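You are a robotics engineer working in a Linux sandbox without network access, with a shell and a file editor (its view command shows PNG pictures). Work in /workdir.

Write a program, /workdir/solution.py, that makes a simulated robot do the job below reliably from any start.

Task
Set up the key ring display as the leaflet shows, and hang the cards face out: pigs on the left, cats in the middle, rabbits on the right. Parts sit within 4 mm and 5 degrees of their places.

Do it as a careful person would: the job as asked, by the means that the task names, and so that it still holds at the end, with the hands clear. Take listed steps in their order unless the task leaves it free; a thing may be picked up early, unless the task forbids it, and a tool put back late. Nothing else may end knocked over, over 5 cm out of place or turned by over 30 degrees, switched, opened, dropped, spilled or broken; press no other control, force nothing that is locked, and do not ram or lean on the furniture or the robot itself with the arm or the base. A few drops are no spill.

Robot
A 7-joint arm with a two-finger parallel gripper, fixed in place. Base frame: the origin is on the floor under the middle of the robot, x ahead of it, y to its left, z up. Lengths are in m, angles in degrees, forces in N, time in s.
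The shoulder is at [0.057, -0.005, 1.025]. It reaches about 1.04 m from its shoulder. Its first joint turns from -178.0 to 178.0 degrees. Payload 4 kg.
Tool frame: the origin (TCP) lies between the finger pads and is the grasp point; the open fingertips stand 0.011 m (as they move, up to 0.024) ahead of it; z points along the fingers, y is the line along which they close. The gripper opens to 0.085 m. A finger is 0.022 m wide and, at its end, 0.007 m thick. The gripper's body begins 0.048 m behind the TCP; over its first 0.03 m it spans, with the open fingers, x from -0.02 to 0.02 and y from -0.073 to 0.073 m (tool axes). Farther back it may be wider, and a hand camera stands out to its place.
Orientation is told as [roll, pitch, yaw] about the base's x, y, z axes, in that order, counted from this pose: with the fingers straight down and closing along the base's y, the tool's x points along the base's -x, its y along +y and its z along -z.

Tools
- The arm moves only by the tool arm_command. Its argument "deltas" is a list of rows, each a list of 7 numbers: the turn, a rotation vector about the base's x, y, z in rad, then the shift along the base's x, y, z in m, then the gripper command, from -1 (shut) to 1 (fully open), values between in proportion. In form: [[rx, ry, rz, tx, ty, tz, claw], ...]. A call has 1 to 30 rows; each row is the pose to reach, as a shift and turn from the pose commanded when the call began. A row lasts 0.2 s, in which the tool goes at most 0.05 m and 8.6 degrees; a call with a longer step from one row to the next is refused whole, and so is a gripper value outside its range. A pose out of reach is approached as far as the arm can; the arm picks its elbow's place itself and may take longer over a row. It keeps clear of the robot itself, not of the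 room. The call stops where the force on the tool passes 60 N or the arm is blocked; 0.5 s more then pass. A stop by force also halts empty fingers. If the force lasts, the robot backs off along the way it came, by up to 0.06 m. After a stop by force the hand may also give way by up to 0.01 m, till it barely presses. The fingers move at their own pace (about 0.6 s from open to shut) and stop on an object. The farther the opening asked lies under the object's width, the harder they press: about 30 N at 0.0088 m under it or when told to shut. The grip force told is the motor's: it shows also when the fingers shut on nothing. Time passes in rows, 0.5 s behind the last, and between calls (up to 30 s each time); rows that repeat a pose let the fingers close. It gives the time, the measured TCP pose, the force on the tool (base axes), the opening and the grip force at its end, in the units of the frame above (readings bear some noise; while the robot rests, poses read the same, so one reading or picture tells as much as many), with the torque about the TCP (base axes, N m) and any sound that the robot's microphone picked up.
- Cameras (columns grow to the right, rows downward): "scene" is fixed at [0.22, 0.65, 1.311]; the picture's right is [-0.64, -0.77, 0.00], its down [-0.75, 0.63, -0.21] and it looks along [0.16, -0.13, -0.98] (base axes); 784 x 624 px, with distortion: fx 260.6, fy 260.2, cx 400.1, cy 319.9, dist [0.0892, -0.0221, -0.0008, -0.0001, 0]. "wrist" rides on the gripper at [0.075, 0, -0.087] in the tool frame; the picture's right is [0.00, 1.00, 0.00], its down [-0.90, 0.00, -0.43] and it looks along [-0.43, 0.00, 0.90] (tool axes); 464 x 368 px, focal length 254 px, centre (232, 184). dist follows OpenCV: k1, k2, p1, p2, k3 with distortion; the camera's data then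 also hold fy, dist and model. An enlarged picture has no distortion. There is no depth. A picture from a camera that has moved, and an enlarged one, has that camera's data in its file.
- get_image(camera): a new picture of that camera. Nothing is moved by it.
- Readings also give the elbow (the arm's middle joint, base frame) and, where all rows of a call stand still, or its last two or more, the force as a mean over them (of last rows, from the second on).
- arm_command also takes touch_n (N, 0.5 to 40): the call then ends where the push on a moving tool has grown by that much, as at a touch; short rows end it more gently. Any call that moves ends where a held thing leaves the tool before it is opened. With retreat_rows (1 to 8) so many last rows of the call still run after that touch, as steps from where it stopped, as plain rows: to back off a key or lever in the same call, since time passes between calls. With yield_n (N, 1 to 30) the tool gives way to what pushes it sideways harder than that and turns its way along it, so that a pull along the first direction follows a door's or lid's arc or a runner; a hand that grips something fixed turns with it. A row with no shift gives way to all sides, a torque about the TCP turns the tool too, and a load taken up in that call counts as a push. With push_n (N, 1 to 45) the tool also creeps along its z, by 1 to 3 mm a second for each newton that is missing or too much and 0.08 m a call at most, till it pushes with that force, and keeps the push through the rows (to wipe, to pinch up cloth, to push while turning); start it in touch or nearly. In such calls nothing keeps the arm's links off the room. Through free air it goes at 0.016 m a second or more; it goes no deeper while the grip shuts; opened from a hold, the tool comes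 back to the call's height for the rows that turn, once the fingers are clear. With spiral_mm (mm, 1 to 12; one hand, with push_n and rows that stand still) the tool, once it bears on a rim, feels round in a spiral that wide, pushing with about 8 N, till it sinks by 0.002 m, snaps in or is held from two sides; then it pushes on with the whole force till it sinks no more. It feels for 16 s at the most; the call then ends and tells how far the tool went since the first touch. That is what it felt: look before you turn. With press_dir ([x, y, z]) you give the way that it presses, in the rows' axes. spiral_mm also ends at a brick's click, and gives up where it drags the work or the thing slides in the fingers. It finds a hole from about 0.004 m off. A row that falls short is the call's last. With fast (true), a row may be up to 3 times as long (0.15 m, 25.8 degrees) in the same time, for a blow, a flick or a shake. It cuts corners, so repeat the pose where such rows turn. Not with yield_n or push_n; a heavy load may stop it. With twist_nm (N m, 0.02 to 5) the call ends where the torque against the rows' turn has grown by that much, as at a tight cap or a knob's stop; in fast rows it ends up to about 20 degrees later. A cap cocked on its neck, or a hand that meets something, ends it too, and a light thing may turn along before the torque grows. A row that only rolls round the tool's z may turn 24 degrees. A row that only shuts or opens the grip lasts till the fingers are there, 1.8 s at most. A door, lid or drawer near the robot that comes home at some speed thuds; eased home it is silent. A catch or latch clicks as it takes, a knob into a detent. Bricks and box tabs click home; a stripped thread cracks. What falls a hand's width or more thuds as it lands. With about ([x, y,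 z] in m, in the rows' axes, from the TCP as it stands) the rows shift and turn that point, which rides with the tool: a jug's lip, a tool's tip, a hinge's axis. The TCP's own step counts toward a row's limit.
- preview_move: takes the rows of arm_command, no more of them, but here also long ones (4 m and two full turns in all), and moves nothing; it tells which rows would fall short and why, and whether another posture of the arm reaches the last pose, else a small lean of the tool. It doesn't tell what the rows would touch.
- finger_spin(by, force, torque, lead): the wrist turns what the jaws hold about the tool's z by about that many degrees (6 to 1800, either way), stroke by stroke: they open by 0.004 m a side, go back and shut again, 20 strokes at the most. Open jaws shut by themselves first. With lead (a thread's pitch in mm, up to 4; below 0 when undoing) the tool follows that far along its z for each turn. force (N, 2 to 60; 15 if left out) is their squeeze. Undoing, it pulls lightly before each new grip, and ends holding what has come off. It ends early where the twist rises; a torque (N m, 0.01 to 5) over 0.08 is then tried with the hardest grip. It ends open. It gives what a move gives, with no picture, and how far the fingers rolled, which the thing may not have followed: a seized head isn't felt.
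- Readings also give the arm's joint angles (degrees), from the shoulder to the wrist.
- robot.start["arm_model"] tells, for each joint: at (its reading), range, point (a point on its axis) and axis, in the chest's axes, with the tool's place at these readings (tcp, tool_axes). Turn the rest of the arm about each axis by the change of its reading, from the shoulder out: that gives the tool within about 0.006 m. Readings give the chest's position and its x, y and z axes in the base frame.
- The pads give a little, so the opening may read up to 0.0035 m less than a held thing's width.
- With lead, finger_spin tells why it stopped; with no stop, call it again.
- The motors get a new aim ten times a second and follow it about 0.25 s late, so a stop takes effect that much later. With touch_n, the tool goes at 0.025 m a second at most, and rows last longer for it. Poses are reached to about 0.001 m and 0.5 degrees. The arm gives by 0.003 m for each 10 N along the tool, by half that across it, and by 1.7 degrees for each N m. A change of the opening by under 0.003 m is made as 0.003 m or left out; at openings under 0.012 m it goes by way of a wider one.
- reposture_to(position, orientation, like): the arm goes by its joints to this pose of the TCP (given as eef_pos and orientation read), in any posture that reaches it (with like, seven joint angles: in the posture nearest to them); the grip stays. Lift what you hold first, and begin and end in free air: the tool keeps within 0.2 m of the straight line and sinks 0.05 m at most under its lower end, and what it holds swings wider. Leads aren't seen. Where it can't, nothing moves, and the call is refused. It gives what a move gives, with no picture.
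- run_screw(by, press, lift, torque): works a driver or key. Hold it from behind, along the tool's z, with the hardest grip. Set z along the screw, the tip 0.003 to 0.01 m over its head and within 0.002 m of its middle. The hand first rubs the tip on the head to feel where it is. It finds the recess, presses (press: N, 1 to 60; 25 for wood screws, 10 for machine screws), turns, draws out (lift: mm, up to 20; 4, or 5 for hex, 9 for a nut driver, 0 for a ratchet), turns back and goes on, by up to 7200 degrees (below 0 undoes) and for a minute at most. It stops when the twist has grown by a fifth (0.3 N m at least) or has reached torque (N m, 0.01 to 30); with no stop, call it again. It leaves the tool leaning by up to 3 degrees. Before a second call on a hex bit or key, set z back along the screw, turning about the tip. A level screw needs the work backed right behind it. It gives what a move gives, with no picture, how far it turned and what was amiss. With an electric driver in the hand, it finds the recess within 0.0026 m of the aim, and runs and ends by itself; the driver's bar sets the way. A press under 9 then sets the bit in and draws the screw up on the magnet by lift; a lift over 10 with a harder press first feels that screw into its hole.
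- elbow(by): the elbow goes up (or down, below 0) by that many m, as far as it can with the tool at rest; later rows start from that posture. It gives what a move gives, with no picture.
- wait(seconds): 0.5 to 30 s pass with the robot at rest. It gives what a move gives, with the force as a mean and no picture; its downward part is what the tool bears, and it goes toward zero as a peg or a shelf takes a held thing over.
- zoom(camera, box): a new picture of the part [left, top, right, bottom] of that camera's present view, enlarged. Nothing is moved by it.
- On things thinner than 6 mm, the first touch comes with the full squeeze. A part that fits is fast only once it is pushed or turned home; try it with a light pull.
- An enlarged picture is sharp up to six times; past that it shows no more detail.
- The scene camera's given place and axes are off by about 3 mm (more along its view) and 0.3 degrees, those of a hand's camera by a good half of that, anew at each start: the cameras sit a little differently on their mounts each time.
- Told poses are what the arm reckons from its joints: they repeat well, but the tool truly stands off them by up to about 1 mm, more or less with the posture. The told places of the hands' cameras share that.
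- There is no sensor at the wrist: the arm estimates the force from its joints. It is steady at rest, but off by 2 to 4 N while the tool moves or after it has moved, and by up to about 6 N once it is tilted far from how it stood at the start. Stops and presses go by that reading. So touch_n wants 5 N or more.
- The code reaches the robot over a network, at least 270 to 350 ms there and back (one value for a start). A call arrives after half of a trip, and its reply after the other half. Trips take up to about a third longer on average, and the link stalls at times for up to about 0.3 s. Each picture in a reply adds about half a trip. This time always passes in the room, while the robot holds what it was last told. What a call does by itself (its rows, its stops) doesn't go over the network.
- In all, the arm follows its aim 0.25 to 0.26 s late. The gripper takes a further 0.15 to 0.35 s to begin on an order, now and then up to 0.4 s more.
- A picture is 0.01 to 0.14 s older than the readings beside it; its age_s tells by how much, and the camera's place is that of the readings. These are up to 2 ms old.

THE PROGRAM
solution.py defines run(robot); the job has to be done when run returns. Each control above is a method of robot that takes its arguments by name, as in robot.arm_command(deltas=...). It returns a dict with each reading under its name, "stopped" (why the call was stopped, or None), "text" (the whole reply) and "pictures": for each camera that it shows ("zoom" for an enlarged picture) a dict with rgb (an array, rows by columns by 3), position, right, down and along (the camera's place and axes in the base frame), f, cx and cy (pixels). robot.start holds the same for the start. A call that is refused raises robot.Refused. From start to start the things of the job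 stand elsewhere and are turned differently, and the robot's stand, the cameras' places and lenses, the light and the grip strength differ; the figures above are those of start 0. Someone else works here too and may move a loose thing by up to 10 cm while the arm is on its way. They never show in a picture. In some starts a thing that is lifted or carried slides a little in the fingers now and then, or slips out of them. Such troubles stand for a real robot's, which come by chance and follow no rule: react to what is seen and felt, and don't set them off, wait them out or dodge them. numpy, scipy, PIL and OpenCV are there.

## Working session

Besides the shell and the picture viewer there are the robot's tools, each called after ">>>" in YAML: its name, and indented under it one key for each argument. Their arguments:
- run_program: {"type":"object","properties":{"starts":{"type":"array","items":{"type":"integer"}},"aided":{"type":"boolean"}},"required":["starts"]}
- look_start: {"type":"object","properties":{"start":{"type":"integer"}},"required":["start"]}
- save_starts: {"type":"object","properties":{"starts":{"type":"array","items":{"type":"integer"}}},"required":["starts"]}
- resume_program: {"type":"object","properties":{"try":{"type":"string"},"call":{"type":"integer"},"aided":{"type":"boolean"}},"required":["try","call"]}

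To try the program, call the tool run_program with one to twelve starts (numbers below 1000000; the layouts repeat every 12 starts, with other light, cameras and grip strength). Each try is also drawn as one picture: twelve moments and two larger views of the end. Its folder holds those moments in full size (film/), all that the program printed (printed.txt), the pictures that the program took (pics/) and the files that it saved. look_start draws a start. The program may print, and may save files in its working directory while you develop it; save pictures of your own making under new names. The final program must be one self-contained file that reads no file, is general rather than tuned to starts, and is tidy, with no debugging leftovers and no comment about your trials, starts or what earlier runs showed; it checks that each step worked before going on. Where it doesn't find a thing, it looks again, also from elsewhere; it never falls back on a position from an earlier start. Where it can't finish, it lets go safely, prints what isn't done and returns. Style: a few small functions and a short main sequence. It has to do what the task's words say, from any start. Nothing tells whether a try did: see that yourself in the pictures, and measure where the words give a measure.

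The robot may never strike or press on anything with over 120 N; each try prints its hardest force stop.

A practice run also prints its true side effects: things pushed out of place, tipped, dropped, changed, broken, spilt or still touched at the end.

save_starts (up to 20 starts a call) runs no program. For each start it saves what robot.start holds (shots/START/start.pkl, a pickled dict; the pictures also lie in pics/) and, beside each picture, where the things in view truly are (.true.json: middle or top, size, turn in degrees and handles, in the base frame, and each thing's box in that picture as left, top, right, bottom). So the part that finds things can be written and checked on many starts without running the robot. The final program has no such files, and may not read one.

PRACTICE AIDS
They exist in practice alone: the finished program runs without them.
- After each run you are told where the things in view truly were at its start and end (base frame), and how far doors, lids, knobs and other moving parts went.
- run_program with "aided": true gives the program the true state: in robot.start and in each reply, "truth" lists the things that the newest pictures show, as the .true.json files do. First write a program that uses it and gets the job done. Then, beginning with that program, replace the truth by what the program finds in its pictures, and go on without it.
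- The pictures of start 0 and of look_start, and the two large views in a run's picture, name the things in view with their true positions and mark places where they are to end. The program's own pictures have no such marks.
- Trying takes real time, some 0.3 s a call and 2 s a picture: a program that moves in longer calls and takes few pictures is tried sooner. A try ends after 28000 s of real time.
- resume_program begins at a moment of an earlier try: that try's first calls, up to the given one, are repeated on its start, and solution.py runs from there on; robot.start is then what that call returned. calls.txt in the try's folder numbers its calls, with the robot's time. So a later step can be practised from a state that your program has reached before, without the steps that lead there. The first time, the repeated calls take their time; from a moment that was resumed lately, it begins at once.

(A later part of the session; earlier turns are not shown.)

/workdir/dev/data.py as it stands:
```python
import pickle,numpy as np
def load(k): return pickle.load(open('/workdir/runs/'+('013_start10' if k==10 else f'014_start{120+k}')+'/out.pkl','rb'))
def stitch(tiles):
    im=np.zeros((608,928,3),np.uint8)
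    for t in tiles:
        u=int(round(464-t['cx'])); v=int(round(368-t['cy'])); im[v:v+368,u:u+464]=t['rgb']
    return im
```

```bash
cd /workdir && cat src/k_handle.py src/l_job.py
```

```text
# ---------------------------------------------------------------- handling

GOOD_ENOUGH = 5.0
LIGHT_SQUEEZE = 2.2 * MM
LOOSE = 2.4 * MM


class Handler:
    """Picks things up and puts them in their places."""

    def __init__(self, eyes):
        self.eyes, self.arm, self.camera, self.bench = eyes, eyes.arm, eyes.camera, eyes.bench
        self.width, self.misses = OPEN, {}

    def plan_pick(self, things, goals):
        """The thing, grip and tool pose with which one of the things gets to a goal best, or None."""
        best = (np.inf, None)
        for with_rests in (False, True):
            for thing in things:
                costs, tools = grip_costs(self.bench, self.camera, thing, place_of(self.bench, thing), GRIPS[thing.kind], False)
                if np.isfinite(costs).any():
                    costs += stages(self.bench, self.camera, thing, goals, rests(self.bench, thing) if with_rests else [])[1]
                    k = costs.argmin()
                    best = min(best, (costs[k], (thing, GRIPS[thing.kind][k], tools[k])), key=itemgetter(0))
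            if best[0] < GOOD_ENOUGH:
                break
        return best[1]

    def plan_put(self, goals):
        """The best place to go on to with the held thing as it sits in the fingers, and the tool pose there."""
        thing, grip = self.arm.held, Grip(inv(self.arm.hold), self.width, 0)
        for with_rests in (False, True):
            between = rests(self.bench, thing) if with_rests else []
            costs, tools = zip(*[grip_costs(self.bench, self.camera, thing, place, [grip], True) for place in goals + between])
            costs = np.ravel(costs) + np.minimum(stages(self.bench, self.camera, thing, goals, between)[0], 50)
            if costs.min() < GOOD_ENOUGH:
                break
        if np.isinf(costs.min()):
            raise Trouble(f"there is no place for the {thing.kind.shape.name} as it is held")
        return (goals + between)[costs.argmin()], tools[costs.argmin()][0]

    def pick(self, thing, grip, tool):
        """Take a thing and lift it out. Nothing is taken where a close look shows that the grip won't do."""
        arm, bench = self.arm, self.bench
        (back,), (lifted,) = hand_way(place_of(bench, thing), tool[None])
        arm.fingers(grip.width + PLAY)
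        arm.travel(back[-1], bench.obstacles(), [tool, lifted[-1]])
        relative, views = inv(thing.pose) @ tool, []
        for mm in (3, 1):
            views.append(self.eyes.close_up(thing))
            moved, place = refit(thing, views, mm), place_of(bench, thing)
            if agreement(thing.kind, thing.pose, views[-1:])[0] < 0.45:
                raise Trouble(f"the {thing.kind.shape.name} has been moved")
            if moved > 8 * MM or np.isinf(grip_costs(bench, self.camera, thing, place, [grip], False)[0][0]):
                return
            tool = shift(-Z * min(self.misses.get(thing, 0), 3) * 0.6 * MM) @ thing.pose @ relative
            arm.go(tool @ at(z=-28))
        if not (arm.feel(tool, tool[:3, 2], 4 * MM) or apart(arm.tool, tool)[0] < 3 * MM) or not self.grasp(thing, grip):
            self.misses[thing] = self.misses.get(thing, 0) + 1
            self.withdraw(thing.kind)
            raise Trouble(f"the {thing.kind.shape.name} could not be taken")
        if arm.line(shift(place.out * (place.depth + HANDLING[thing.kind].lift * MM)) @ arm.tool, 8 * MM):
            raise Trouble(f"the {thing.kind.shape.name} did not come out")
        self.eyes.check_hold()

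    def grasp(self, thing, grip):
        """Close the fingers on a thing. Gives whether they hold it."""
        self.width = grip.width
        self.arm.fingers(grip.width - HANDLING[thing.kind].squeeze * MM)
        if -4 * MM < self.arm.width - grip.width < 2.5 * MM and self.arm.reply["gripper_force"] > 2:
            thing.pose, self.arm.gripped = self.arm.tool @ inv(grip.pose), self.arm.width
            self.arm.take(thing)
        return self.arm.held is thing

    def withdraw(self, kind):
        """Let go, and draw the hand back."""
        self.arm.held = None
        self.arm.fingers(self.width + PLAY)
        self.arm.line(self.arm.tool @ at(z=-HANDLING[kind].back), 8 * MM)

    def tool_at(self, place, gap):
        """The tool pose with which the held thing is out of the mouth of a place by gap."""
        return shift((place.depth + gap) * place.out) @ place.turned_like(self.arm.tool @ self.arm.hold) @ inv(self.arm.hold)

    def short_of(self, place):
        """How far the held thing still has to go into a place."""
        return (origin(self.arm.tool @ self.arm.hold) - origin(place.pose)) @ place.out

    def lower(self, place, aside):
        """Bring the held thing into a place, feeling its way. Gives whether it got there."""
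        legs = [(-5 * MM, MM)] * (place.depth > 0.012) + [(4 * MM - place.depth, 4 * MM)] * (not 0 < place.depth <= 0.012)
        legs += [(-place.depth - HANDLING[place.kind].press * MM, MM)]
        all(self.arm.feel(shift(aside) @ self.tool_at(place, gap), -place.out, 1.2 * pace) for gap, pace in legs)
        return self.short_of(place) < (min(0.45 * place.depth, 5 * MM) if place.mouths else 0.015)

    def slide(self, place, aside):
        """Let the held panel down its grooves, with a light grip that keeps it from jamming. Gives whether it got so
        near its seat that it will sink there by itself."""
        if self.arm.feel(shift(aside) @ self.tool_at(place, -8 * MM), -place.out, 1.5 * MM):
            self.arm.fingers(self.width - 3 * MM)
            self.arm.feel(shift(aside) @ self.tool_at(place, -place.depth - 3 * MM), -place.out, 3 * MM, 9)
        return self.short_of(place) < 0.02

    def gives_way(self, place, stood):
        self.eyes.follow_place(place)
        FITLOG(None, 'push left %.1f yield %.1f' % (self.short_of(place) / MM, (stood - origin(place.pose)) @ place.out / MM), *[0] * 5)
        return (stood - origin(place.pose)) @ place.out > 1.1 * MM

    def wiggle(self, place):
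        """Circle with the held peg against the rim of its hole, widest the way that the camera judges worst."""
        closing, share = self.arm.tool[:3, 1], np.linspace([0], [1], 31)[1:]
        circles = 2.2 * np.sin(6 * np.pi * share) * unit(np.cross(closing, place.out)) + 0.9 * np.cos(6 * np.pi * share) * closing
        self.arm.follow(shift(np.sin(np.pi * share) * circles * MM) @ self.arm.tool, touch_n=12)

    def push(self, place):
        """Push the held peg into its hole, with a light grip that lets it turn into line. The display gives way before
        the arm feels it, so the camera watches each step. Gives whether the peg got there."""
        self.eyes.follow_place(place)
        stood = origin(place.pose)
        for stop in np.array([8, 3, 0.4] + [-0.7, -1.8] * (not self.loaded_pegs())) * MM:
            if self.short_of(place) < stop + 0.5 * MM:
                continue
            self.arm.line(shift(-max(self.short_of(place) - stop, MM) * place.out) @ self.arm.tool, 1.2 * MM, touch_n=12)
            if self.gives_way(place, stood):
                if self.short_of(place) < 2.5 * MM:
                    break
                self.wiggle(place)
                if self.gives_way(place, stood):
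                    break
        return self.short_of(place) < 3 * MM

    def loaded_pegs(self):
        return [step.mouths[0][0] for step in self.bench.placed if step.kind in CARDS]

    def reseat(self, step):
        """Take a peg that has worked loose by its tip, raise that into line with the hole, and push it home again."""
        arm, peg, place = self.arm, self.bench.placed[step], located(self.bench, step)
        costs, tools = grip_costs(self.bench, self.camera, peg, place, GRIPS[PEG], True)
        if np.isinf(costs.min()):
            raise Trouble("a loose peg can't be reached")
        self.width, relative = GRIPS[PEG][costs.argmin()].width, inv(place.pose) @ tools[costs.argmin()]
        arm.fingers(self.width + PLAY)
        arm.travel(place.pose @ relative @ at(z=-40), self.eyes.obstacles(), [place.pose @ relative])
        self.eyes.follow_place(place)
        if self.eyes.gauge(peg, place) is None:
            return
        peg.pose = shift(origin(peg.pose @ at(z=25)) - origin(place.pose @ at(z=25))) @ place.pose
        arm.go(peg.pose @ relative, 8 * MM)
        arm.fingers(self.width - LIGHT_SQUEEZE)
        arm.gripped = arm.width
        arm.take(peg)
        try:
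            arm.line(shift(self.short_of(place) * place.out) @ place.pose @ at(y=-1) @ relative, 1.5 * MM)
            self.push(place)
        finally:
            self.withdraw(PEG)

    def firm_pegs(self):
        """Push home the pegs that two looks show to be well out: under its card a peg creeps out at each jolt."""
        first = self.eyes.looseness(self.loaded_pegs())
        second = self.eyes.looseness([step for step in first if first[step] > LOOSE])
        for step in second:
            if first[step] + second[step] > 2 * LOOSE:
                self.reseat(step)

    def insert(self, place, miss):
        """Try to bring the held thing into a place, aiming so far to the side that the camera judges worst."""
        aside = miss * unit(np.cross(self.arm.tool[:3, 1], place.out) + 0.25 * rng.normal(size=3))
        aside -= (aside @ place.out) * place.out
        if place.mouths:
            self.arm.go(shift(aside) @ self.tool_at(place, 9 * MM))
            self.eyes.check_hold()
            self.arm.go(shift(aside) @ self.tool_at(place, 4 * MM))
        firm = self.arm.asked
        if place.kind is PEG and place.drawn in STEPS:
            self.arm.fingers(self.width - LIGHT_SQUEEZE)
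            done = self.push(place)
        else:
            done = (self.slide if place.depth > 0.05 else self.lower)(place, aside)
        if not done and self.arm.asked != firm:
            self.arm.fingers(firm)
        return done

    def put(self, place, tool):
        """Set the held thing into a place. It stays in the hand where it has slid so that the way has to be planned anew."""
        arm, thing = self.arm, self.arm.held
        (back,), (lifted,) = hand_way(place, tool[None])
        arm.travel(lifted[-1], self.eyes.obstacles(), [tool, back[-1]])
        if self.eyes.check_hold() > 4 * MM:
            return
        for miss in np.array([0, 1.3, -1.3, 0.3, 2.6, -2.6]) * MM:
            self.eyes.check_mouths(place)
            if self.insert(place, miss):
                break
            arm.line(self.tool_at(place, HANDLING[thing.kind].lift * MM), 5 * MM)
        else:
            raise Trouble(f"the {thing.kind.shape.name} did not go in")
        self.withdraw(thing.kind)
        self.eyes.check_seat(thing, place)

    def bring(self, things, goals):
        """Take one of the things to one of the goals, by way of rests if need be. Gives the thing, or None if none
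        can be gripped."""
        arm = self.arm
        for _ in range(16):
            if arm.held:
                things, (place, tool) = [arm.held], self.plan_put(goals)
                self.put(place, tool)
                if place in goals and not arm.held:
                    return things[0]
            else:
                if things[0].kind is HEADER:
                    self.eyes.inspect(things[0])
                plan = self.plan_pick(things, goals)
                if not plan:
                    return None
                self.pick(*plan)
        raise Trouble(f"the {things[0].kind.shape.name} does not get to its place")

    def park(self, thing, shunned=NO_BOXES):
        """Put a thing out of the way. Gives whether that could be done."""
        places = rests(self.bench, thing, shunned)
        return bool(places and self.bring([thing], places))

    def set_down(self, thing):
        """Lower the held thing onto the freest spot of the board, however it sits in the fingers, and let go."""
        arm, bench = self.arm, self.bench
        tools = products(bench.frame @ SPOTS[::2], SPINS[::3], facing(-Z, X))
        tools = shift(Z * (bench.frame[2, 3] - apply(tools[0] @ arm.boxes(), CORNERS)[..., 2].min())) @ tools
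        worth = clearance(tools[:, None] @ arm.boxes(), bench.boxes(thing), 0.06) - 0.02 * efforts(tools[:, None])[1].min(1)
        worth -= 0.1 * norm(origin(tools) - origin(bench.frame), axis=1)
        for tool in tools[np.argsort(-worth)[:8]]:
            if arm.reach(shift(0.05 * Z) @ tool, self.eyes.obstacles(), [tool]):
                arm.feel(shift(-0.03 * Z) @ tool, -Z, 3 * MM)
                self.withdraw(thing.kind)
                bench.things.remove(thing)
                return

    def loose(self, kinds=GRIPS):
        return [thing for thing in self.bench.things if thing.kind in kinds and thing not in self.bench.placed.values()]

    def free(self, things, goal):
        """Move away a loose neighbour that keeps the hand from these things or from their goal."""
        bodies = np.concatenate([all_boxes(things), goal.pose @ goal.kind.shape.boxes])
        zones = shift(np.array([origin(thing.pose) for thing in (*things, goal)])) @ box(160, 160, 400)
        others = [other for other in self.loose() if other not in things and clearance(other.boxes[None], zones)[0] < 0]
        others.sort(key=lambda other: clearance(other.boxes[None], bodies, 0.1)[0])
        if not any(self.park(other, zones) for other in others):
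            raise Trouble(f"the {things[0].kind.shape.name} can't be reached")

    def carry_out(self, step):
        """Do one step of the leaflet."""
        for _ in range(4):
            things = self.loose([step.kind])
            if not things:
                raise Trouble(f"a {step.kind.shape.name} is not to be seen")
            goal = located(self.bench, step)
            done = self.bring(things, [goal])
            if done:
                self.bench.placed[step] = done
                return
            self.free(things, goal)
        raise Trouble(f"the {step.kind.shape.name} can't be reached")


# ---------------------------------------------------------------- setting the plinth

WALL = 29.3 * MM
WALL_GRIPS = products(at(np.array([-110, 110]), 42.8), facing(-Z, X), HALF_TURNS[::3], shift(-Z * fingertip(WALL)))


def plinth_goal(bench):
    """Between the holders, facing the robot, where the hand gets at the display from the front and from above."""
    return bench.frame @ at(0, origin(inv(bench.frame) @ shift(SHOULDER))[1] / MM + 545, 15)


def drag_ways(bench, count=300):
    """Ways to slide the plinth to its goal, the best first: four poses each, and the loose things that are in the way."""
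    plinth = bench.one(PLINTH)
    start = level(plinth.pose)
    whole = step_between(start, plinth_goal(bench)) * [0, 0, 1, 1, 1, 0]
    knots = whole * np.sort(np.append(rng.uniform(0, 1, (count, 2)), [[0, 1]] * count, 1))[..., None]
    knots[:, 1:3] += rng.normal(size=(count, 2, 6)) * rng.uniform(0, 1, (count, 1, 1)) * [0, 0, 0.5, 0.06, 0.08, 0]
    ways = nudged(start, np.linspace(knots[:, :-1], knots[:, 1:], 20, axis=2).reshape(count, -1, 6))
    bodies, others = ways @ PLINTH.shape.boxes[0], [thing for thing in bench.things if thing is not plinth]
    room = np.array([clearance(bodies, thing.boxes) for thing in others]).T
    hit = room < np.array([min(0.012, clearance(bodies[:1, :1], thing.boxes)[0] - MM) for thing in others])
    cost = np.abs(np.diff(knots, axis=1)).sum(1) @ [0, 0, 0.3, 1, 1, 0] + 8 * (0.03 - np.maximum(room, 0.012)).sum(1)
    cost += hit @ [1 if thing.kind in GRIPS else 100 for thing in others]
    overhang = np.abs(origin(inv(bench.frame) @ ways)[..., 1])
    cost += 100 * (overhang.max(1) > np.maximum(overhang[:, 0] + MM, 0.14))
    return [(nudged(start, knots[k]), list(itertools.compress(others, hit[k]))) for k in np.argsort(cost) if cost[k] < 100]


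def drag_plan(bench):
    """The best way for the plinth that the arm can follow: its poses, the grip, and what has to be cleared away first."""
    for knots, in_the_way in drag_ways(bench)[:40]:
        way = np.concatenate([knots[:1]] + [straight(A, B, 8 * MM, 3) for A, B in zip(knots, knots[1:])])
        tools = way[None, ::3] @ WALL_GRIPS[:, None]
        room = clearance((tools[:, :, None] @ hand_boxes(WALL + 0.012)).reshape(len(tools), -1, 4, 4),
                         bench.boxes(bench.one(PLINTH), *in_the_way))
        cost = efforts(tools)[1].min(1) + np.where(room > 4 * MM, 30 * (0.03 - room), np.inf)
        if cost.min() < 3:
            return way, WALL_GRIPS[cost.argmin()], in_the_way
    raise Trouble("there is no way for the plinth")


def drag(hands, way, grip):
    """Slide the plinth along a way by the back wall of one of its sockets."""
    arm, eyes, plinth = hands.arm, hands.eyes, hands.bench.one(PLINTH)
    arm.fingers(WALL + 0.012)
    arm.travel(way[0] @ grip @ at(z=-70), eyes.obstacles(), way[::6] @ grip)
    refit(plinth, [eyes.close_up(plinth)], 3)
    if apart(plinth.pose, way[0])[0] > 8 * MM:
        return
    tools = level(plinth.pose) @ inv(way[0]) @ way @ grip
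    arm.go(tools[0] @ at(z=-25))
    hands.width = WALL + 5 * MM
    if arm.feel(tools[0], -Z, 4 * MM) and hands.grasp(plinth, Grip(grip, WALL, 0)):
        arm.follow(tools[1:], touch_n=20)
    hands.withdraw(PLINTH)
    eyes.inspect(plinth, 8)


def set_plinth(hands):
    """Slide the bare plinth to where the display is to stand."""
    bench = hands.bench
    for _ in range(8):
        distance, angle = apart(level(bench.one(PLINTH).pose), plinth_goal(bench))
        if distance < 0.012 and angle < 4:
            return
        way, grip, in_the_way = drag_plan(bench)
        zone = np.concatenate([way[::4] @ box(310, 145, 60), [way[-1] @ box(320, (-90, 80), 60)]])
        if not in_the_way:
            drag(hands, way, grip)
        elif not any(hands.park(thing, zone) for thing in in_the_way):
            raise Trouble("the plinth's way can't be cleared")
    raise Trouble("the plinth does not get to its place")


# ---------------------------------------------------------------- the job

def back_off(hands):
    """After a trouble: take the hand into free air, put down what it holds, and forget what has been lost."""
    arm, bench = hands.arm, hands.bench
    for put_down in (hands.park, hands.set_down, hands.set_down):
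        with suppress(Trouble):
            bench.things = [thing for thing in bench.things if not thing.lost]
            if (outside := arm.clear_of(arm.tool, hands.eyes.obstacles())) is not arm.tool:
                arm.line(outside, 4 * MM, touch_n=15)
            if arm.held:
                put_down(arm.held)


def undone(bench):
    return [step for step in STEPS if step not in bench.placed]


def run(robot):
    hands = Handler(Lookout(Arm(robot)))
    for _ in range(25):
        try:
            hands.eyes.look_over()
            if not undone(hands.bench):
                print("The display is set up.")
                return
            if len(hands.bench.placed) == 1:
                set_plinth(hands)
            for step in undone(hands.bench):
                hands.carry_out(step)
                hands.firm_pegs()
        except Trouble as trouble:
            print("Trouble:", trouble)
            back_off(hands)
    print("Not done:", ", ".join(step.kind.shape.name for step in undone(hands.bench)))
```

```bash
cd /workdir && cat dev/lib.py dev/hooks.py dev/sub.py; cat tmp/t.py; cat tmp/cw.py
```

```text
import sys,glob,json,pickle,time
sys.path.insert(0,'/workdir/dev')
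for f in sorted(glob.glob('/workdir/src/*.py')): exec(compile(open(f).read(),f,'exec'))
np.set_printoptions(linewidth=200,suppress=True,precision=2)
def fileview(f,white=np.float32([-0.02,-0.01,4.9]),corr=EYE):
    j=json.load(open(f[:-4]+'.json')); return picview(dict(j,rgb=cv2.imread(f)[...,::-1]),white,corr)
def picview(j,white=np.float32([-0.02,-0.01,4.9]),corr=EYE):
    C=facing(j['along'],j['right'],j['position'])@corr
    v=View(j['rgb'],C,j['f'],np.array([j['cx'],j['cy']])-0.5,white); v.raw=j['rgb']; return v
def draw(v,items,k=1,screens=NO_BOXES):
    im=cv2.resize(np.ascontiguousarray(np.uint8(getattr(v,'raw',v.rgb))[...,::-1]),None,fx=k,fy=k,interpolation=cv2.INTER_CUBIC)
    for s,T in items:
        m=apply(T,s.edges[:,0]); e=s.edges[:,1]@T[:3,:3].T; e=unit(e)*np.minimum(norm(e,axis=1),0.008)[:,None]
        ok=showing(s,apply(inv(T),v.eye[None]))[0]&~hidden(v.eye,m,np.concatenate([screens,T@s.screens]))
        for a,b in zip((v.pixels(m-e/4)[ok]+0.5)*k-0.5,(v.pixels(m+e/4)[ok]+0.5)*k-0.5):
            if abs(a).max()<5000: cv2.line(im,tuple(np.int32(a*16)),tuple(np.int32(b*16)),(255,0,0) if 'blue' not in s.name else (0,0,255),1,cv2.LINE_AA,4)
    return im
def rect(v,T,xr,yr,n=460):
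    """plane z=0 of T, mm ranges, with ticks"""
    s=max(xr[1]-xr[0],yr[1]-yr[0])/n
    x,y=np.meshgrid(xr[0]+s*np.arange(n),yr[1]-s*np.arange(n))
    p=v.pixels(apply(T,np.stack([x,y,0*x],-1).reshape(-1,3)*MM)).reshape(n,n,2)
    im=cv2.remap(np.ascontiguousarray(v.raw[...,::-1]),np.float32(p),None,cv2.INTER_CUBIC)
    g=[t for t in (2,5,10,20,50) if t/s>=36][0]
    for t in np.arange(-400,400,g):
        u=int(round((t-xr[0])/s)); w=int(round((yr[1]-t)/s))
        if 0<=u<n: im[::3,u]=(255,0,0); cv2.putText(im,str(t),(u+1,10),0,0.35,(255,255,0),1)
        if 0<=w<n: im[w,::3]=(255,0,0); cv2.putText(im,str(t),(1,w-1),0,0.35,(255,255,0),1)
    return im
def mont(I,cols,out='/workdir/tmp/a.png'):
    h=max(i.shape[0] for i in I); w=max(i.shape[1] for i in I)
    I=[cv2.copyMakeBorder(i,0,h-i.shape[0]+2,0,w-i.shape[1]+2,0) for i in I]
    while len(I)%cols: I.append(np.zeros_like(I[0]))
    cv2.imwrite(out,np.vstack([np.hstack(I[i:i+cols]) for i in range(0,len(I),cols)]))
from data import load,stitch
def toolof(r): return pose(Rotation.from_euler("xyz", r["orientation"], degrees=True).as_matrix()@FLIP,r['eef_pos'])
def pads_(width,a=1.5,b=6.6,c=3.3):
    s=Shape('pads',1.5); w=width/2/MM; tip=fingertip(width)/MM-c
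    for g in (-1,1):
        s.line([(11,g*(w+a),tip-32),(11,g*(w+a),tip-2)],X).line([(11,g*w,tip),(11,g*(w+b-0.5),tip)],X,weight=3).line([(11,g*(w+b),tip-2),(11,g*(w+b),tip-32)],X)
        s.face(np.array([11,g*(w+4),tip-16])*MM,Y*2*MM,Z*15*MM,'grey')
    return s
def calib(o,**k):
    tl=[t for ts,r in o['survey'] for t in ts[::2]]; white=np.float32(np.median(np.concatenate([tones(t['rgb'])[::4,::4].reshape(-1,3) for t in tl]),0)+WHITE_FROM_BENCH)
    ts,r=o['fing'][0]; T=toolof(r); V=[picview(t,white) for t in ts]; s=pads_(r['width'],**k); sp=leeway(0.01,0.01,3,3)
    P=climb(s,np.array([T]*3),V,sp); P=P[0][P[1].argmax()]; P=refine(s,P,T,V,sp)
    return white,shift(-origin(inv(T)@P)@LENS[:3,:3])
LOGS=[]
LENS = facing([-0.43, 0, 0.903], Y, [0.075, 0, -0.087])
def FITLOG(kind,start,best,views,shares,ok,axes): LOGS.append((kind and kind.shape.name,shares,ok))
NAMED={q.shape.name:q for q in [LEAFLET,PLINTH,HEADER,*CARDS,FINIAL,PANEL,POST,PEG,*PACKING]}
def benchof(k):
    th,F=pickle.load(open(f'/workdir/tmp/bench{k}.pkl','rb')); B=Bench(F); B.things=[Thing(NAMED[n],P) for n,P in th]; return B
def LOG(*a): LOGS.append(a)
def stitched(tiles,white,corr):
    im=np.float32(tiles[0]['rgb']); W=np.zeros((608,928,3),np.float32); N=np.zeros((608,928,1),np.float32)
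    ramp=np.minimum(np.minimum(np.arange(368)+1,368-np.arange(368)),120)[:,None,None]
    for t in tiles:
        u=int(round(464-t['cx'])); v=int(round(368-t['cy'])); W[v:v+368,u:u+464]+=t['rgb']*ramp; N[v:v+368,u:u+464]+=ramp
    return picview(dict(tiles[0],rgb=W/N),white,corr)
def survey_views(o):
    white,corr=calib(o); V=[]
    for tiles,r in o['survey']:
        v=stitched(tiles,white,corr); v.screen(toolof(r)@hand_boxes(0.085)[:7]); V.append(v)
    return V
def plan_view(B,extra=[]):
    im=np.full((230,400,3),255,np.uint8)
    def px(p): q=apply(inv(B.frame),p)[:,:2]/MM; return np.int32(np.stack([q[:,0]*0.38+200,140-q[:,1]*0.38],1))
    col={'pink':(180,120,255),'yellow':(0,200,255),'blue':(255,120,0),'green':(0,160,0),'white':(0,0,0),'red wood':(40,70,160)}
    for b,c in [(B.frame@BOARD,(200,200,200))]+[(b,col.get(t.kind.colour,(120,170,190))) for t in B.things for b in t.boxes]+extra:
        cv2.polylines(im,[cv2.convexHull(px(apply(b,CORNERS)))],True,c,1)
    P=B.one(PLINTH).pose; cv2.line(im,*px(apply(P,np.array([[-.08,-.052,0],[.08,-.052,0]]))).tolist(),(0,0,255),2)
    return im
class FakeArm(Arm):
    def __init__(self): pass
def state(run,call):
    st=pickle.load(open(glob.glob(f'/workdir/runs/{run}*/state/{call}.pkl')[0],'rb')); arm=FakeArm()
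    e=Lookout.__new__(Lookout); e.arm,e.surveys=arm,1; e.camera=HandCamera.__new__(HandCamera); vars(e.camera).update(st['cam'],arm=arm)
    e.bench=b=Bench(st['frame']); b.things=[Thing(NAMED[n],P) for n,P in st['things']]; b.placed={STEPS[s]:b.things[t] for s,t in st['placed'].items()}
    arm.asked,arm.hold,arm.held=st['asked'],st['hold'],None if st['held'] is None else b.things[st['held']]
    arm.joints,arm.tool,arm.width=st['joints'],st['tool'],st['armwidth']; h=Handler(e); h.width=st['width']; return h
def fitdata(run,n):
    name,start,best,axes,vs=pickle.load(open(sorted(glob.glob(f'/workdir/runs/{run}*/fits/{n}.pkl'))[0],'rb')); V=[]
    for png,C,f,c,w,scr in vs:
        v=View(cv2.imdecode(png,1),C,f,c,w); v.raw=cv2.imdecode(png,1); v.screen(scr); v.scr=scr; V.append(v)
    return NAMED[name],start,best,axes,V
def bf(B,T): L=inv(B.frame)@T; return '%s x%s z%s'%((origin(L)/MM).round(1),L[:3,0],L[:3,2])
def same_cam(v,ref,xr,yr):
    """v resampled into ref's intrinsics (same camera pose assumed), cropped"""
    x,y=np.meshgrid(np.arange(*xr),np.arange(*yr)); p=(np.stack([x,y],-1)-ref.centre)/ref.f*v.f+v.centre
    return cv2.remap(np.ascontiguousarray(v.raw[...,::-1]),np.float32(p),None,cv2.INTER_CUBIC)
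def toolat(run,call):
    import re
    for l in open(glob.glob(f'/workdir/runs/{run}*/moves.txt')[0]):
        if l.split()[0]==str(call):
            a=[np.array(x.split(),float) for x in re.findall(r'\[([^\]]*)\]',l.split(' q ')[0])]
            return toolof(dict(eef_pos=a[-2]*MM,orientation=a[-1]))
def wides(run,h,first,last):
    """the wide views taken between these calls"""
    import os
    d=sorted(glob.glob(f'/workdir/runs/{run}*'))[0]; zs=[int(l.split()[0]) for l in open(d+'/calls.txt') if 'zoom' in l]
    fs=sorted(glob.glob(d+'/pics/*zoom.json'),key=lambda f:int(os.path.basename(f).split('_')[0])); F=dict(zip(zs[-len(fs):],fs)); V=[]
    for c in F:
        if first<=c<=last and c-1 not in F and all(c+k in F for k in range(4)):
            P=[dict(json.load(open(F[c+k])),rgb=cv2.imread(F[c+k][:-5]+'.png')[...,::-1]) for k in range(4)]
            if len({p['f'] for p in P})==1:
                it=iter(P); h.camera.zoom=lambda *a: next(it); p=h.camera.wide_picture(); v=h.camera.view(p,h.arm.screens()); v.raw=np.uint8(p['rgb']); V.append(v)
    return V

# ======== dev hooks
import re, os, pickle, time, traceback, sys
np.set_printoptions(linewidth=250, suppress=True, precision=2)
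NAMED = {q.shape.name: q for q in KINDS}
class DEV: calls = 0; t0 = time.time(); depth = 0; nfit = 0; hands = None; log = None; troubles = 0; t = 0
class Halt(BaseException): pass
def LOG(*a): print('%d %.0fs ' % (DEV.calls, time.time() - DEV.t0) + re.sub(r'\.(?=[ \]])', '', re.sub(r'(?<=[ \[]) +| +(?=\])', '', ' '.join(map(str, a)))).replace('-0 ', '0 ').replace('-0]', '0]'), file=DEV.log, flush=True)
def bf(T):
    L = inv(DEV.hands.bench.frame) @ T if DEV.hands else T
    return '%s x%s z%s' % ((origin(L) / MM).round().astype(int), L[:3, 0].round(1), L[:3, 2].round(1))
def overlay(v, s, T):
    im = np.ascontiguousarray(np.uint8(np.clip(v.rgb, 0, 255))[..., ::-1])
    m = apply(T, s.edges[:, 0]); e = s.edges[:, 1] @ T[:3, :3].T; e = unit(e) * np.minimum(norm(e, axis=1), 0.006)[:, None]
    ok = showing(s, apply(inv(T), v.eye[None]))[0] & v.sees(s, T, s.edges[:, 0])
    for a, b in zip(v.pixels(m - e / 4)[ok], v.pixels(m + e / 4)[ok]):
        if abs(a).max() < 5000: cv2.line(im, tuple(np.int32(a * 16)), tuple(np.int32(b * 16)), (255, 0, 0) if 'blue' not in s.name else (0, 0, 255), 1, cv2.LINE_AA, 4)
    return im
WORDS = {'pink card': 'pig', 'yellow card': 'cat', 'blue card': 'rabbit', 'peg': 'wooden peg', 'panel': 'peg panel', 'post': 'post', 'plinth': 'plinth', 'header': 'header', 'finial': 'finial'}
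def err(kind, T, axes):
    c = [np.array(t['centre']) for t in getattr(DEV, 'truth', None) or [] if WORDS.get(kind.shape.name, '?') in t['name'] and 'centre' in t]
    mid = origin(T @ (at(z=-3.4) if kind is FINIAL else at(y=-6.3) if kind in CARDS else EYE))
    return 'ERR %s' % ((min((mid - q for q in c), key=norm) @ DEV.hands.bench.frame[:3, :3]) / MM).round(1) if c else ''
def FITLOG(kind, start, best, views, shares, ok, axes):
    if kind is None: return LOG(start)
    if views and views[0].size[0] > 500: return
    DEV.nfit += 1; d = (step_between(start, best).reshape(2, 3) @ axes)
    LOG('fit#%d' % DEV.nfit, kind.shape.name, shares[:2], np.degrees(d[0]).round(1), (d[1] / MM).round(1), err(kind, best, axes))
    if views and views[0].size[0] < 500:
        cv2.imwrite('fits/%d.jpg' % DEV.nfit, np.hstack([overlay(v, kind.shape, best) for v in views]))
        pickle.dump((kind.shape.name, start, best, axes, [(cv2.imencode('.png', v.raw)[1], v.camera, v.f, v.centre, v.white, v.scr) for v in views]), open('fits/%d.pkl' % DEV.nfit, 'wb'))
_vi, _vs = View.__init__, View.screen
def vi(self, rgb, camera, f, centre, white, hand=NO_BOXES): self.scr = NO_BOXES; self.hand = hand; _vi(self, rgb, camera, f, centre, white, hand); self.raw, self.white = np.uint8(rgb), white
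def vs(self, boxes, afresh=True): self.scr = np.concatenate([self.hand, boxes]) if afresh else np.concatenate([self.scr, boxes]); _vs(self, boxes, afresh)
View.__init__, View.screen = vi, vs
class Proxy:
    def __init__(self, robot): self.r, self.start, self.Refused = robot, robot.start, robot.Refused
    def __getattr__(self, name):
        def call(**k):
            DEV.calls += 1
            try: r = getattr(self.r, name)(**k)
            except self.Refused as e: DEV.calls -= 1; LOG('REFUSED', name, str(e)[:150]); raise
            if r.get('stopped') or ('touch_n' in k and norm(r['force'])>4.5) or 'thud' in r['text']:
                LOG(name, len(k.get('deltas', [])), 'F', np.round(r['force'], 1), 'w%.1f' % (r['width'] / MM), 'STOP ' + str(r['stopped'])[8:44] if r.get('stopped') else '', 'THUD' * ('thud' in r['text']))
            if name not in ('zoom', 'get_image'):
                print(DEV.calls, name[:3], len(k.get('deltas', [])), 'dt%.1f' % (r['t'] - DEV.t), (np.array(k['deltas'][-1][3:6]) / MM).round(1) if 'deltas' in k else '', (np.array(r['eef_pos']) / MM).round(1), np.round(r['orientation'], 1), 'q', np.round(r['joint angles']).astype(int), 'F', np.round(r['force'], 1), 'w%.1f' % (r['width'] / MM), r['stopped'] or '', file=DEV.log2, flush=True)
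                if CFG.get('film', 0) and DEV.calls >= CFG['film']: self.r.get_image(camera='wrist')
            DEV.t = r.get('t', DEV.t); DEV.truth = r.get('truth')
            if DEV.calls >= CFG.get('until', 1e9): raise Halt('until')
            if time.time() - DEV.t0 > CFG.get('limit', 3000): raise Halt('time')
            return r
        return call
def pegs():
    if not getattr(DEV, 'truth', None): return
    T = DEV.hands.arm.robot.r.get_image(camera='scene')['truth']; DEV.calls += 1
    P = [t for t in T if 'plinth' in t['name']][0]; R = turn(Z, P['yaw'])[:3, :3]
    rows = sorted(((t['centre'][2] > 0.9, ((np.array(t['centre']) - P['centre']) @ R / MM).round(1), t.get('tilt')) for t in T if 'wooden peg' in t['name'] and t['centre'][2] > 0.82), key=lambda r: (r[0], r[1][0]))
    LOG('PEGS', *['%s %s' % (r[1][1:], r[2]) for r in rows])
def save(tag):
    h = DEV.hands; b = h.bench; ix = b.things.index
    st = dict(things=[(t.kind.shape.name, t.pose) for t in b.things], placed={STEPS.index(s): ix(t) for s, t in b.placed.items() if t in b.things}, frame=b.frame,
              cam={k: v for k, v in vars(h.camera).items() if k != 'arm'}, held=ix(h.arm.held) if h.arm.held else None, hold=h.arm.hold, asked=h.arm.asked, width=h.width, tag=tag,
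              joints=h.arm.joints, tool=h.arm.tool, armwidth=h.arm.width)
    pickle.dump(st, open('state/%d.pkl' % DEV.calls, 'wb'))
def restore(st, arm):
    e = Lookout.__new__(Lookout); e.arm, e.surveys = arm, 1; e.camera = HandCamera.__new__(HandCamera); vars(e.camera).update(st['cam'], arm=arm)
    e.bench = b = Bench(st['frame']); b.things = [Thing(NAMED[n], P) for n, P in st['things']]; b.placed = {STEPS[s]: b.things[t] for s, t in st['placed'].items()}
    arm.gripped = arm.width; arm.asked, arm.hold, arm.held = st['asked'], st['hold'], None if st['held'] is None else b.things[st['held']]
    return e
def brief(a):
    if isinstance(a, Thing): return a.kind.shape.name + bf(a.pose)
    if isinstance(a, Place): return ('step%d ' % STEPS.index(a.drawn or a) if (a.drawn or a) in STEPS else 'slot ' if a.mouths else 'rest ') + a.kind.shape.name + (bf(a.pose) if a not in STEPS else '')
    if isinstance(a, Grip): return 'grip%.0f@%s z%s x%s' % (a.width / MM, (origin(a.pose @ shift(Z * fingertip(a.width))) / MM).round().astype(int), a.pose[:3, 2].round(1), a.pose[:3, 0].round(1))
    if isinstance(a, np.ndarray) and a.shape == (3,): return str((a / MM).round(1))
    return ''
def traced(owner, name, saves=False, result=False):
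    f = getattr(owner, name) if owner else globals()[name]
    def g(*a, **k):
        if name == 'carry_out' and STEPS.index(a[1]) > 8: pegs()
        if saves: save(name)
        if name == 'carry_out' and STEPS.index(a[1]) > CFG.get('last', 99): raise Halt('last step')
        if not result: LOG(name, *map(brief, a))
        DEV.depth += 1
        try: r = f(*a, **k)
        finally: DEV.depth -= 1
        if result: LOG(name, a[2] / MM if name == 'insert' else '', '->', r, 'left %.1f' % ((origin(DEV.hands.arm.held.pose) - origin(a[1].pose)) @ a[1].out / MM) if name == 'insert' else '', 'w%.1f g%.0f' % (DEV.hands.arm.width / MM, DEV.hands.arm.reply['gripper_force']) if name == 'grasp' else '')
        return r
    setattr(owner, name, g) if owner else globals().update({name: g})
for n in ('carry_out', 'put', 'pick'): traced(Handler, n, True)
for n in ('park', 'free', 'reseat', 'set_down'): traced(Handler, n)
for n in ('grasp', 'insert'): traced(Handler, n, result=True)
for n in ('inspect',): traced(Lookout, n)
traced(None, 'set_plinth', True); traced(None, 'drag')
_lo, _hi, _li, _bo, _run = Lookout.look_over, Handler.__init__, Lookout.__init__, back_off, run
def lo(self):
    if CFG.pop('skip', 0): return
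    len(self.bench.placed) > 8 and pegs(); LOG('look_over'); _lo(self); save('looked'); LOG('missing', [k.shape.name for k in self.bench.missing()], 'undone', [STEPS.index(s) for s in undone(self.bench)])
def hi(self, *a):
    _hi(self, *a); DEV.hands = self
    if 'state' in CFG: self.width = CFG['st']['width']
def li(self, arm):
    if 'state' in CFG: CFG['st'] = pickle.load(open(CFG['state'], 'rb')); vars(self).update(vars(restore(CFG['st'], arm)))
    else: _li(self, arm)
def back_off(*a):
    LOG('TROUBLE', repr(sys.exc_info()[1]), [f.name for f in traceback.extract_tb(sys.exc_info()[2]) if f.name != 'g'][1:]); DEV.troubles += 1; save('trouble')
    if DEV.troubles > CFG.get('troubles', 99): raise Halt('troubles')
    _bo(*a)
Lookout.look_over, Handler.__init__, Lookout.__init__ = lo, hi, li
def run(robot):
    DEV.log, DEV.log2 = open('log.txt', 'w'), open('moves.txt', 'w'); os.makedirs('fits', exist_ok=True); os.makedirs('state', exist_ok=True); DEV.t0 = time.time(); DEV.calls = CFG.get('call', 0)
    try: _run(Proxy(robot))
    except Halt as e: print('halt', e)
    except Exception: LOG(traceback.format_exc()); print(traceback.format_exc()[-300:])
    LOG('END t', DEV.t); print('calls', DEV.calls, 'real', round(time.time() - DEV.t0), 'cpu', round(time.process_time()), 'troubles', DEV.troubles)
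def sub(f,a,b,n=1):
    f='/workdir/'+f if '/' in f else __import__('glob').glob(f'/workdir/src/{f[0]}_*.py')[0]
    s=open(f).read(); assert a in s,(f,a); open(f,'w').write(s.replace(a,b,n))
def cut(f,a,b,new):
    f='/workdir/'+f if '/' in f else __import__('glob').glob(f'/workdir/src/{f[0]}_*.py')[0]
    s=open(f).read(); i=s.index(a); j=s.index(b,i) if b else len(s); open(f,'w').write(s[:i]+new+s[j:])
exec(open('/workdir/dev/lib.py').read())
RIMS = np.array([[((0, y, 19 * s), (0, y, 32 * s)) for y in (-2, 0, 2)] for s in (-1, 1)] + [[((0, 2 * s, z), (0, 7 * s, z)) for z in (-17, 0, 17)] for s in (-1, 1)]) * MM
def rims(poses, views):
    total, count = np.zeros((2, len(poses), 4))
    for view in views:
        _, index, seen = view.project(poses @ turn(Z, heading(origin(inv(poses) @ view.camera))), RIMS.reshape(-1, 3))
        light, seen = view.features[2].take(index).reshape(-1, 4, 3, 2), seen.reshape(-1, 4, 3, 2).all(3)
        total += (np.minimum(light[..., 1] - light[..., 0], 0.5) * seen).sum(2); count += seen.sum(2)
    return total / (count + 1)
for run,c,a,z in (('054_start22',734,736,809),('054_start33',None,0,0)):
    if c is None:
        L=open(f'/workdir/runs/{run}/log.txt').read(); import re; m=re.findall(r'(\d+) \S+ TROUBLE (.*)',L); print([x[0]+x[1][8:40] for x in m]); c=int(m[2][0]); a=c; z=c+70
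    h=state(run,c); b=h.bench; b.things=[t for t in b.things if not (t.kind is PEG and t not in b.placed.values())]
    if run[-2:]=='33':
        for s in (8,11): b.things.remove(b.placed.pop(STEPS[s]))
    V=wides(run,h,a,z); print(len(V))
    known,b.things=b.things,[]
    for t in known: b.add(t,V)
    kind=PEG; t0=time.time(); poses=np.concatenate([b.guesses(kind,v) for v in V])
    s=match(kind.shape,poses,V,4*MM)/len(V)+3*rims(poses,V).min(1)
    P=best_few(poses,s,12); P,s=climb(kind.shape,P,V,leeway(0.7,10,10,2)); print(time.time()-t0)
    for T,x,r in list(zip(P,s,rims(P,V)))[:8]: print(bf(b,T)[:22],x.round(1),agreement(kind,T,V),r)
I=[]
for v in V:
    im=draw(v,[(kind.shape,T) for T in P]); I.append(cv2.resize(im,None,fx=0.65,fy=0.65,interpolation=cv2.INTER_AREA))
mont([I[1],I[3]],2)
exec(open('/workdir/dev/lib.py').read())
import re,os
for run in sorted(glob.glob('/workdir/runs/%s*'%sys.argv[1])):
    if not glob.glob(run+'/state/*'): continue
    F=inv(pickle.load(open(sorted(glob.glob(run+'/state/*'))[0],'rb'))['frame']); Q={}
    for l in open(run+'/moves.txt'): Q[int(l.split()[0])]=(l.split()[1],np.array(l.split(' q [')[1].split(']')[0].split(),float))
    out=[];g=None
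    for l in open(run+'/log.txt'):
        if 'grasp -> True' in l: g=int(l.split()[0])
        if ' insert ' in l and g:
            cs=[c for c in sorted(Q) if g<=c<=int(l.split()[0])]; P=[]
            for a,b in zip(cs,cs[1:]):
                if Q[b][0]=='rep':
                    d=(Q[b][1]-Q[a][1]+180)%360-180; P.append(origin(F@links(between(Q[a][1],Q[a][1]+d))[2])/MM)
            if P: P=np.concatenate(P); out.append('%d/%d/%d'%(P[:,2].max(),P[:,1].min(),norm(np.diff(P,axis=0),axis=1).sum()))
            g=None
    print(os.path.basename(run),'zmax/bmin/len',*out)
```

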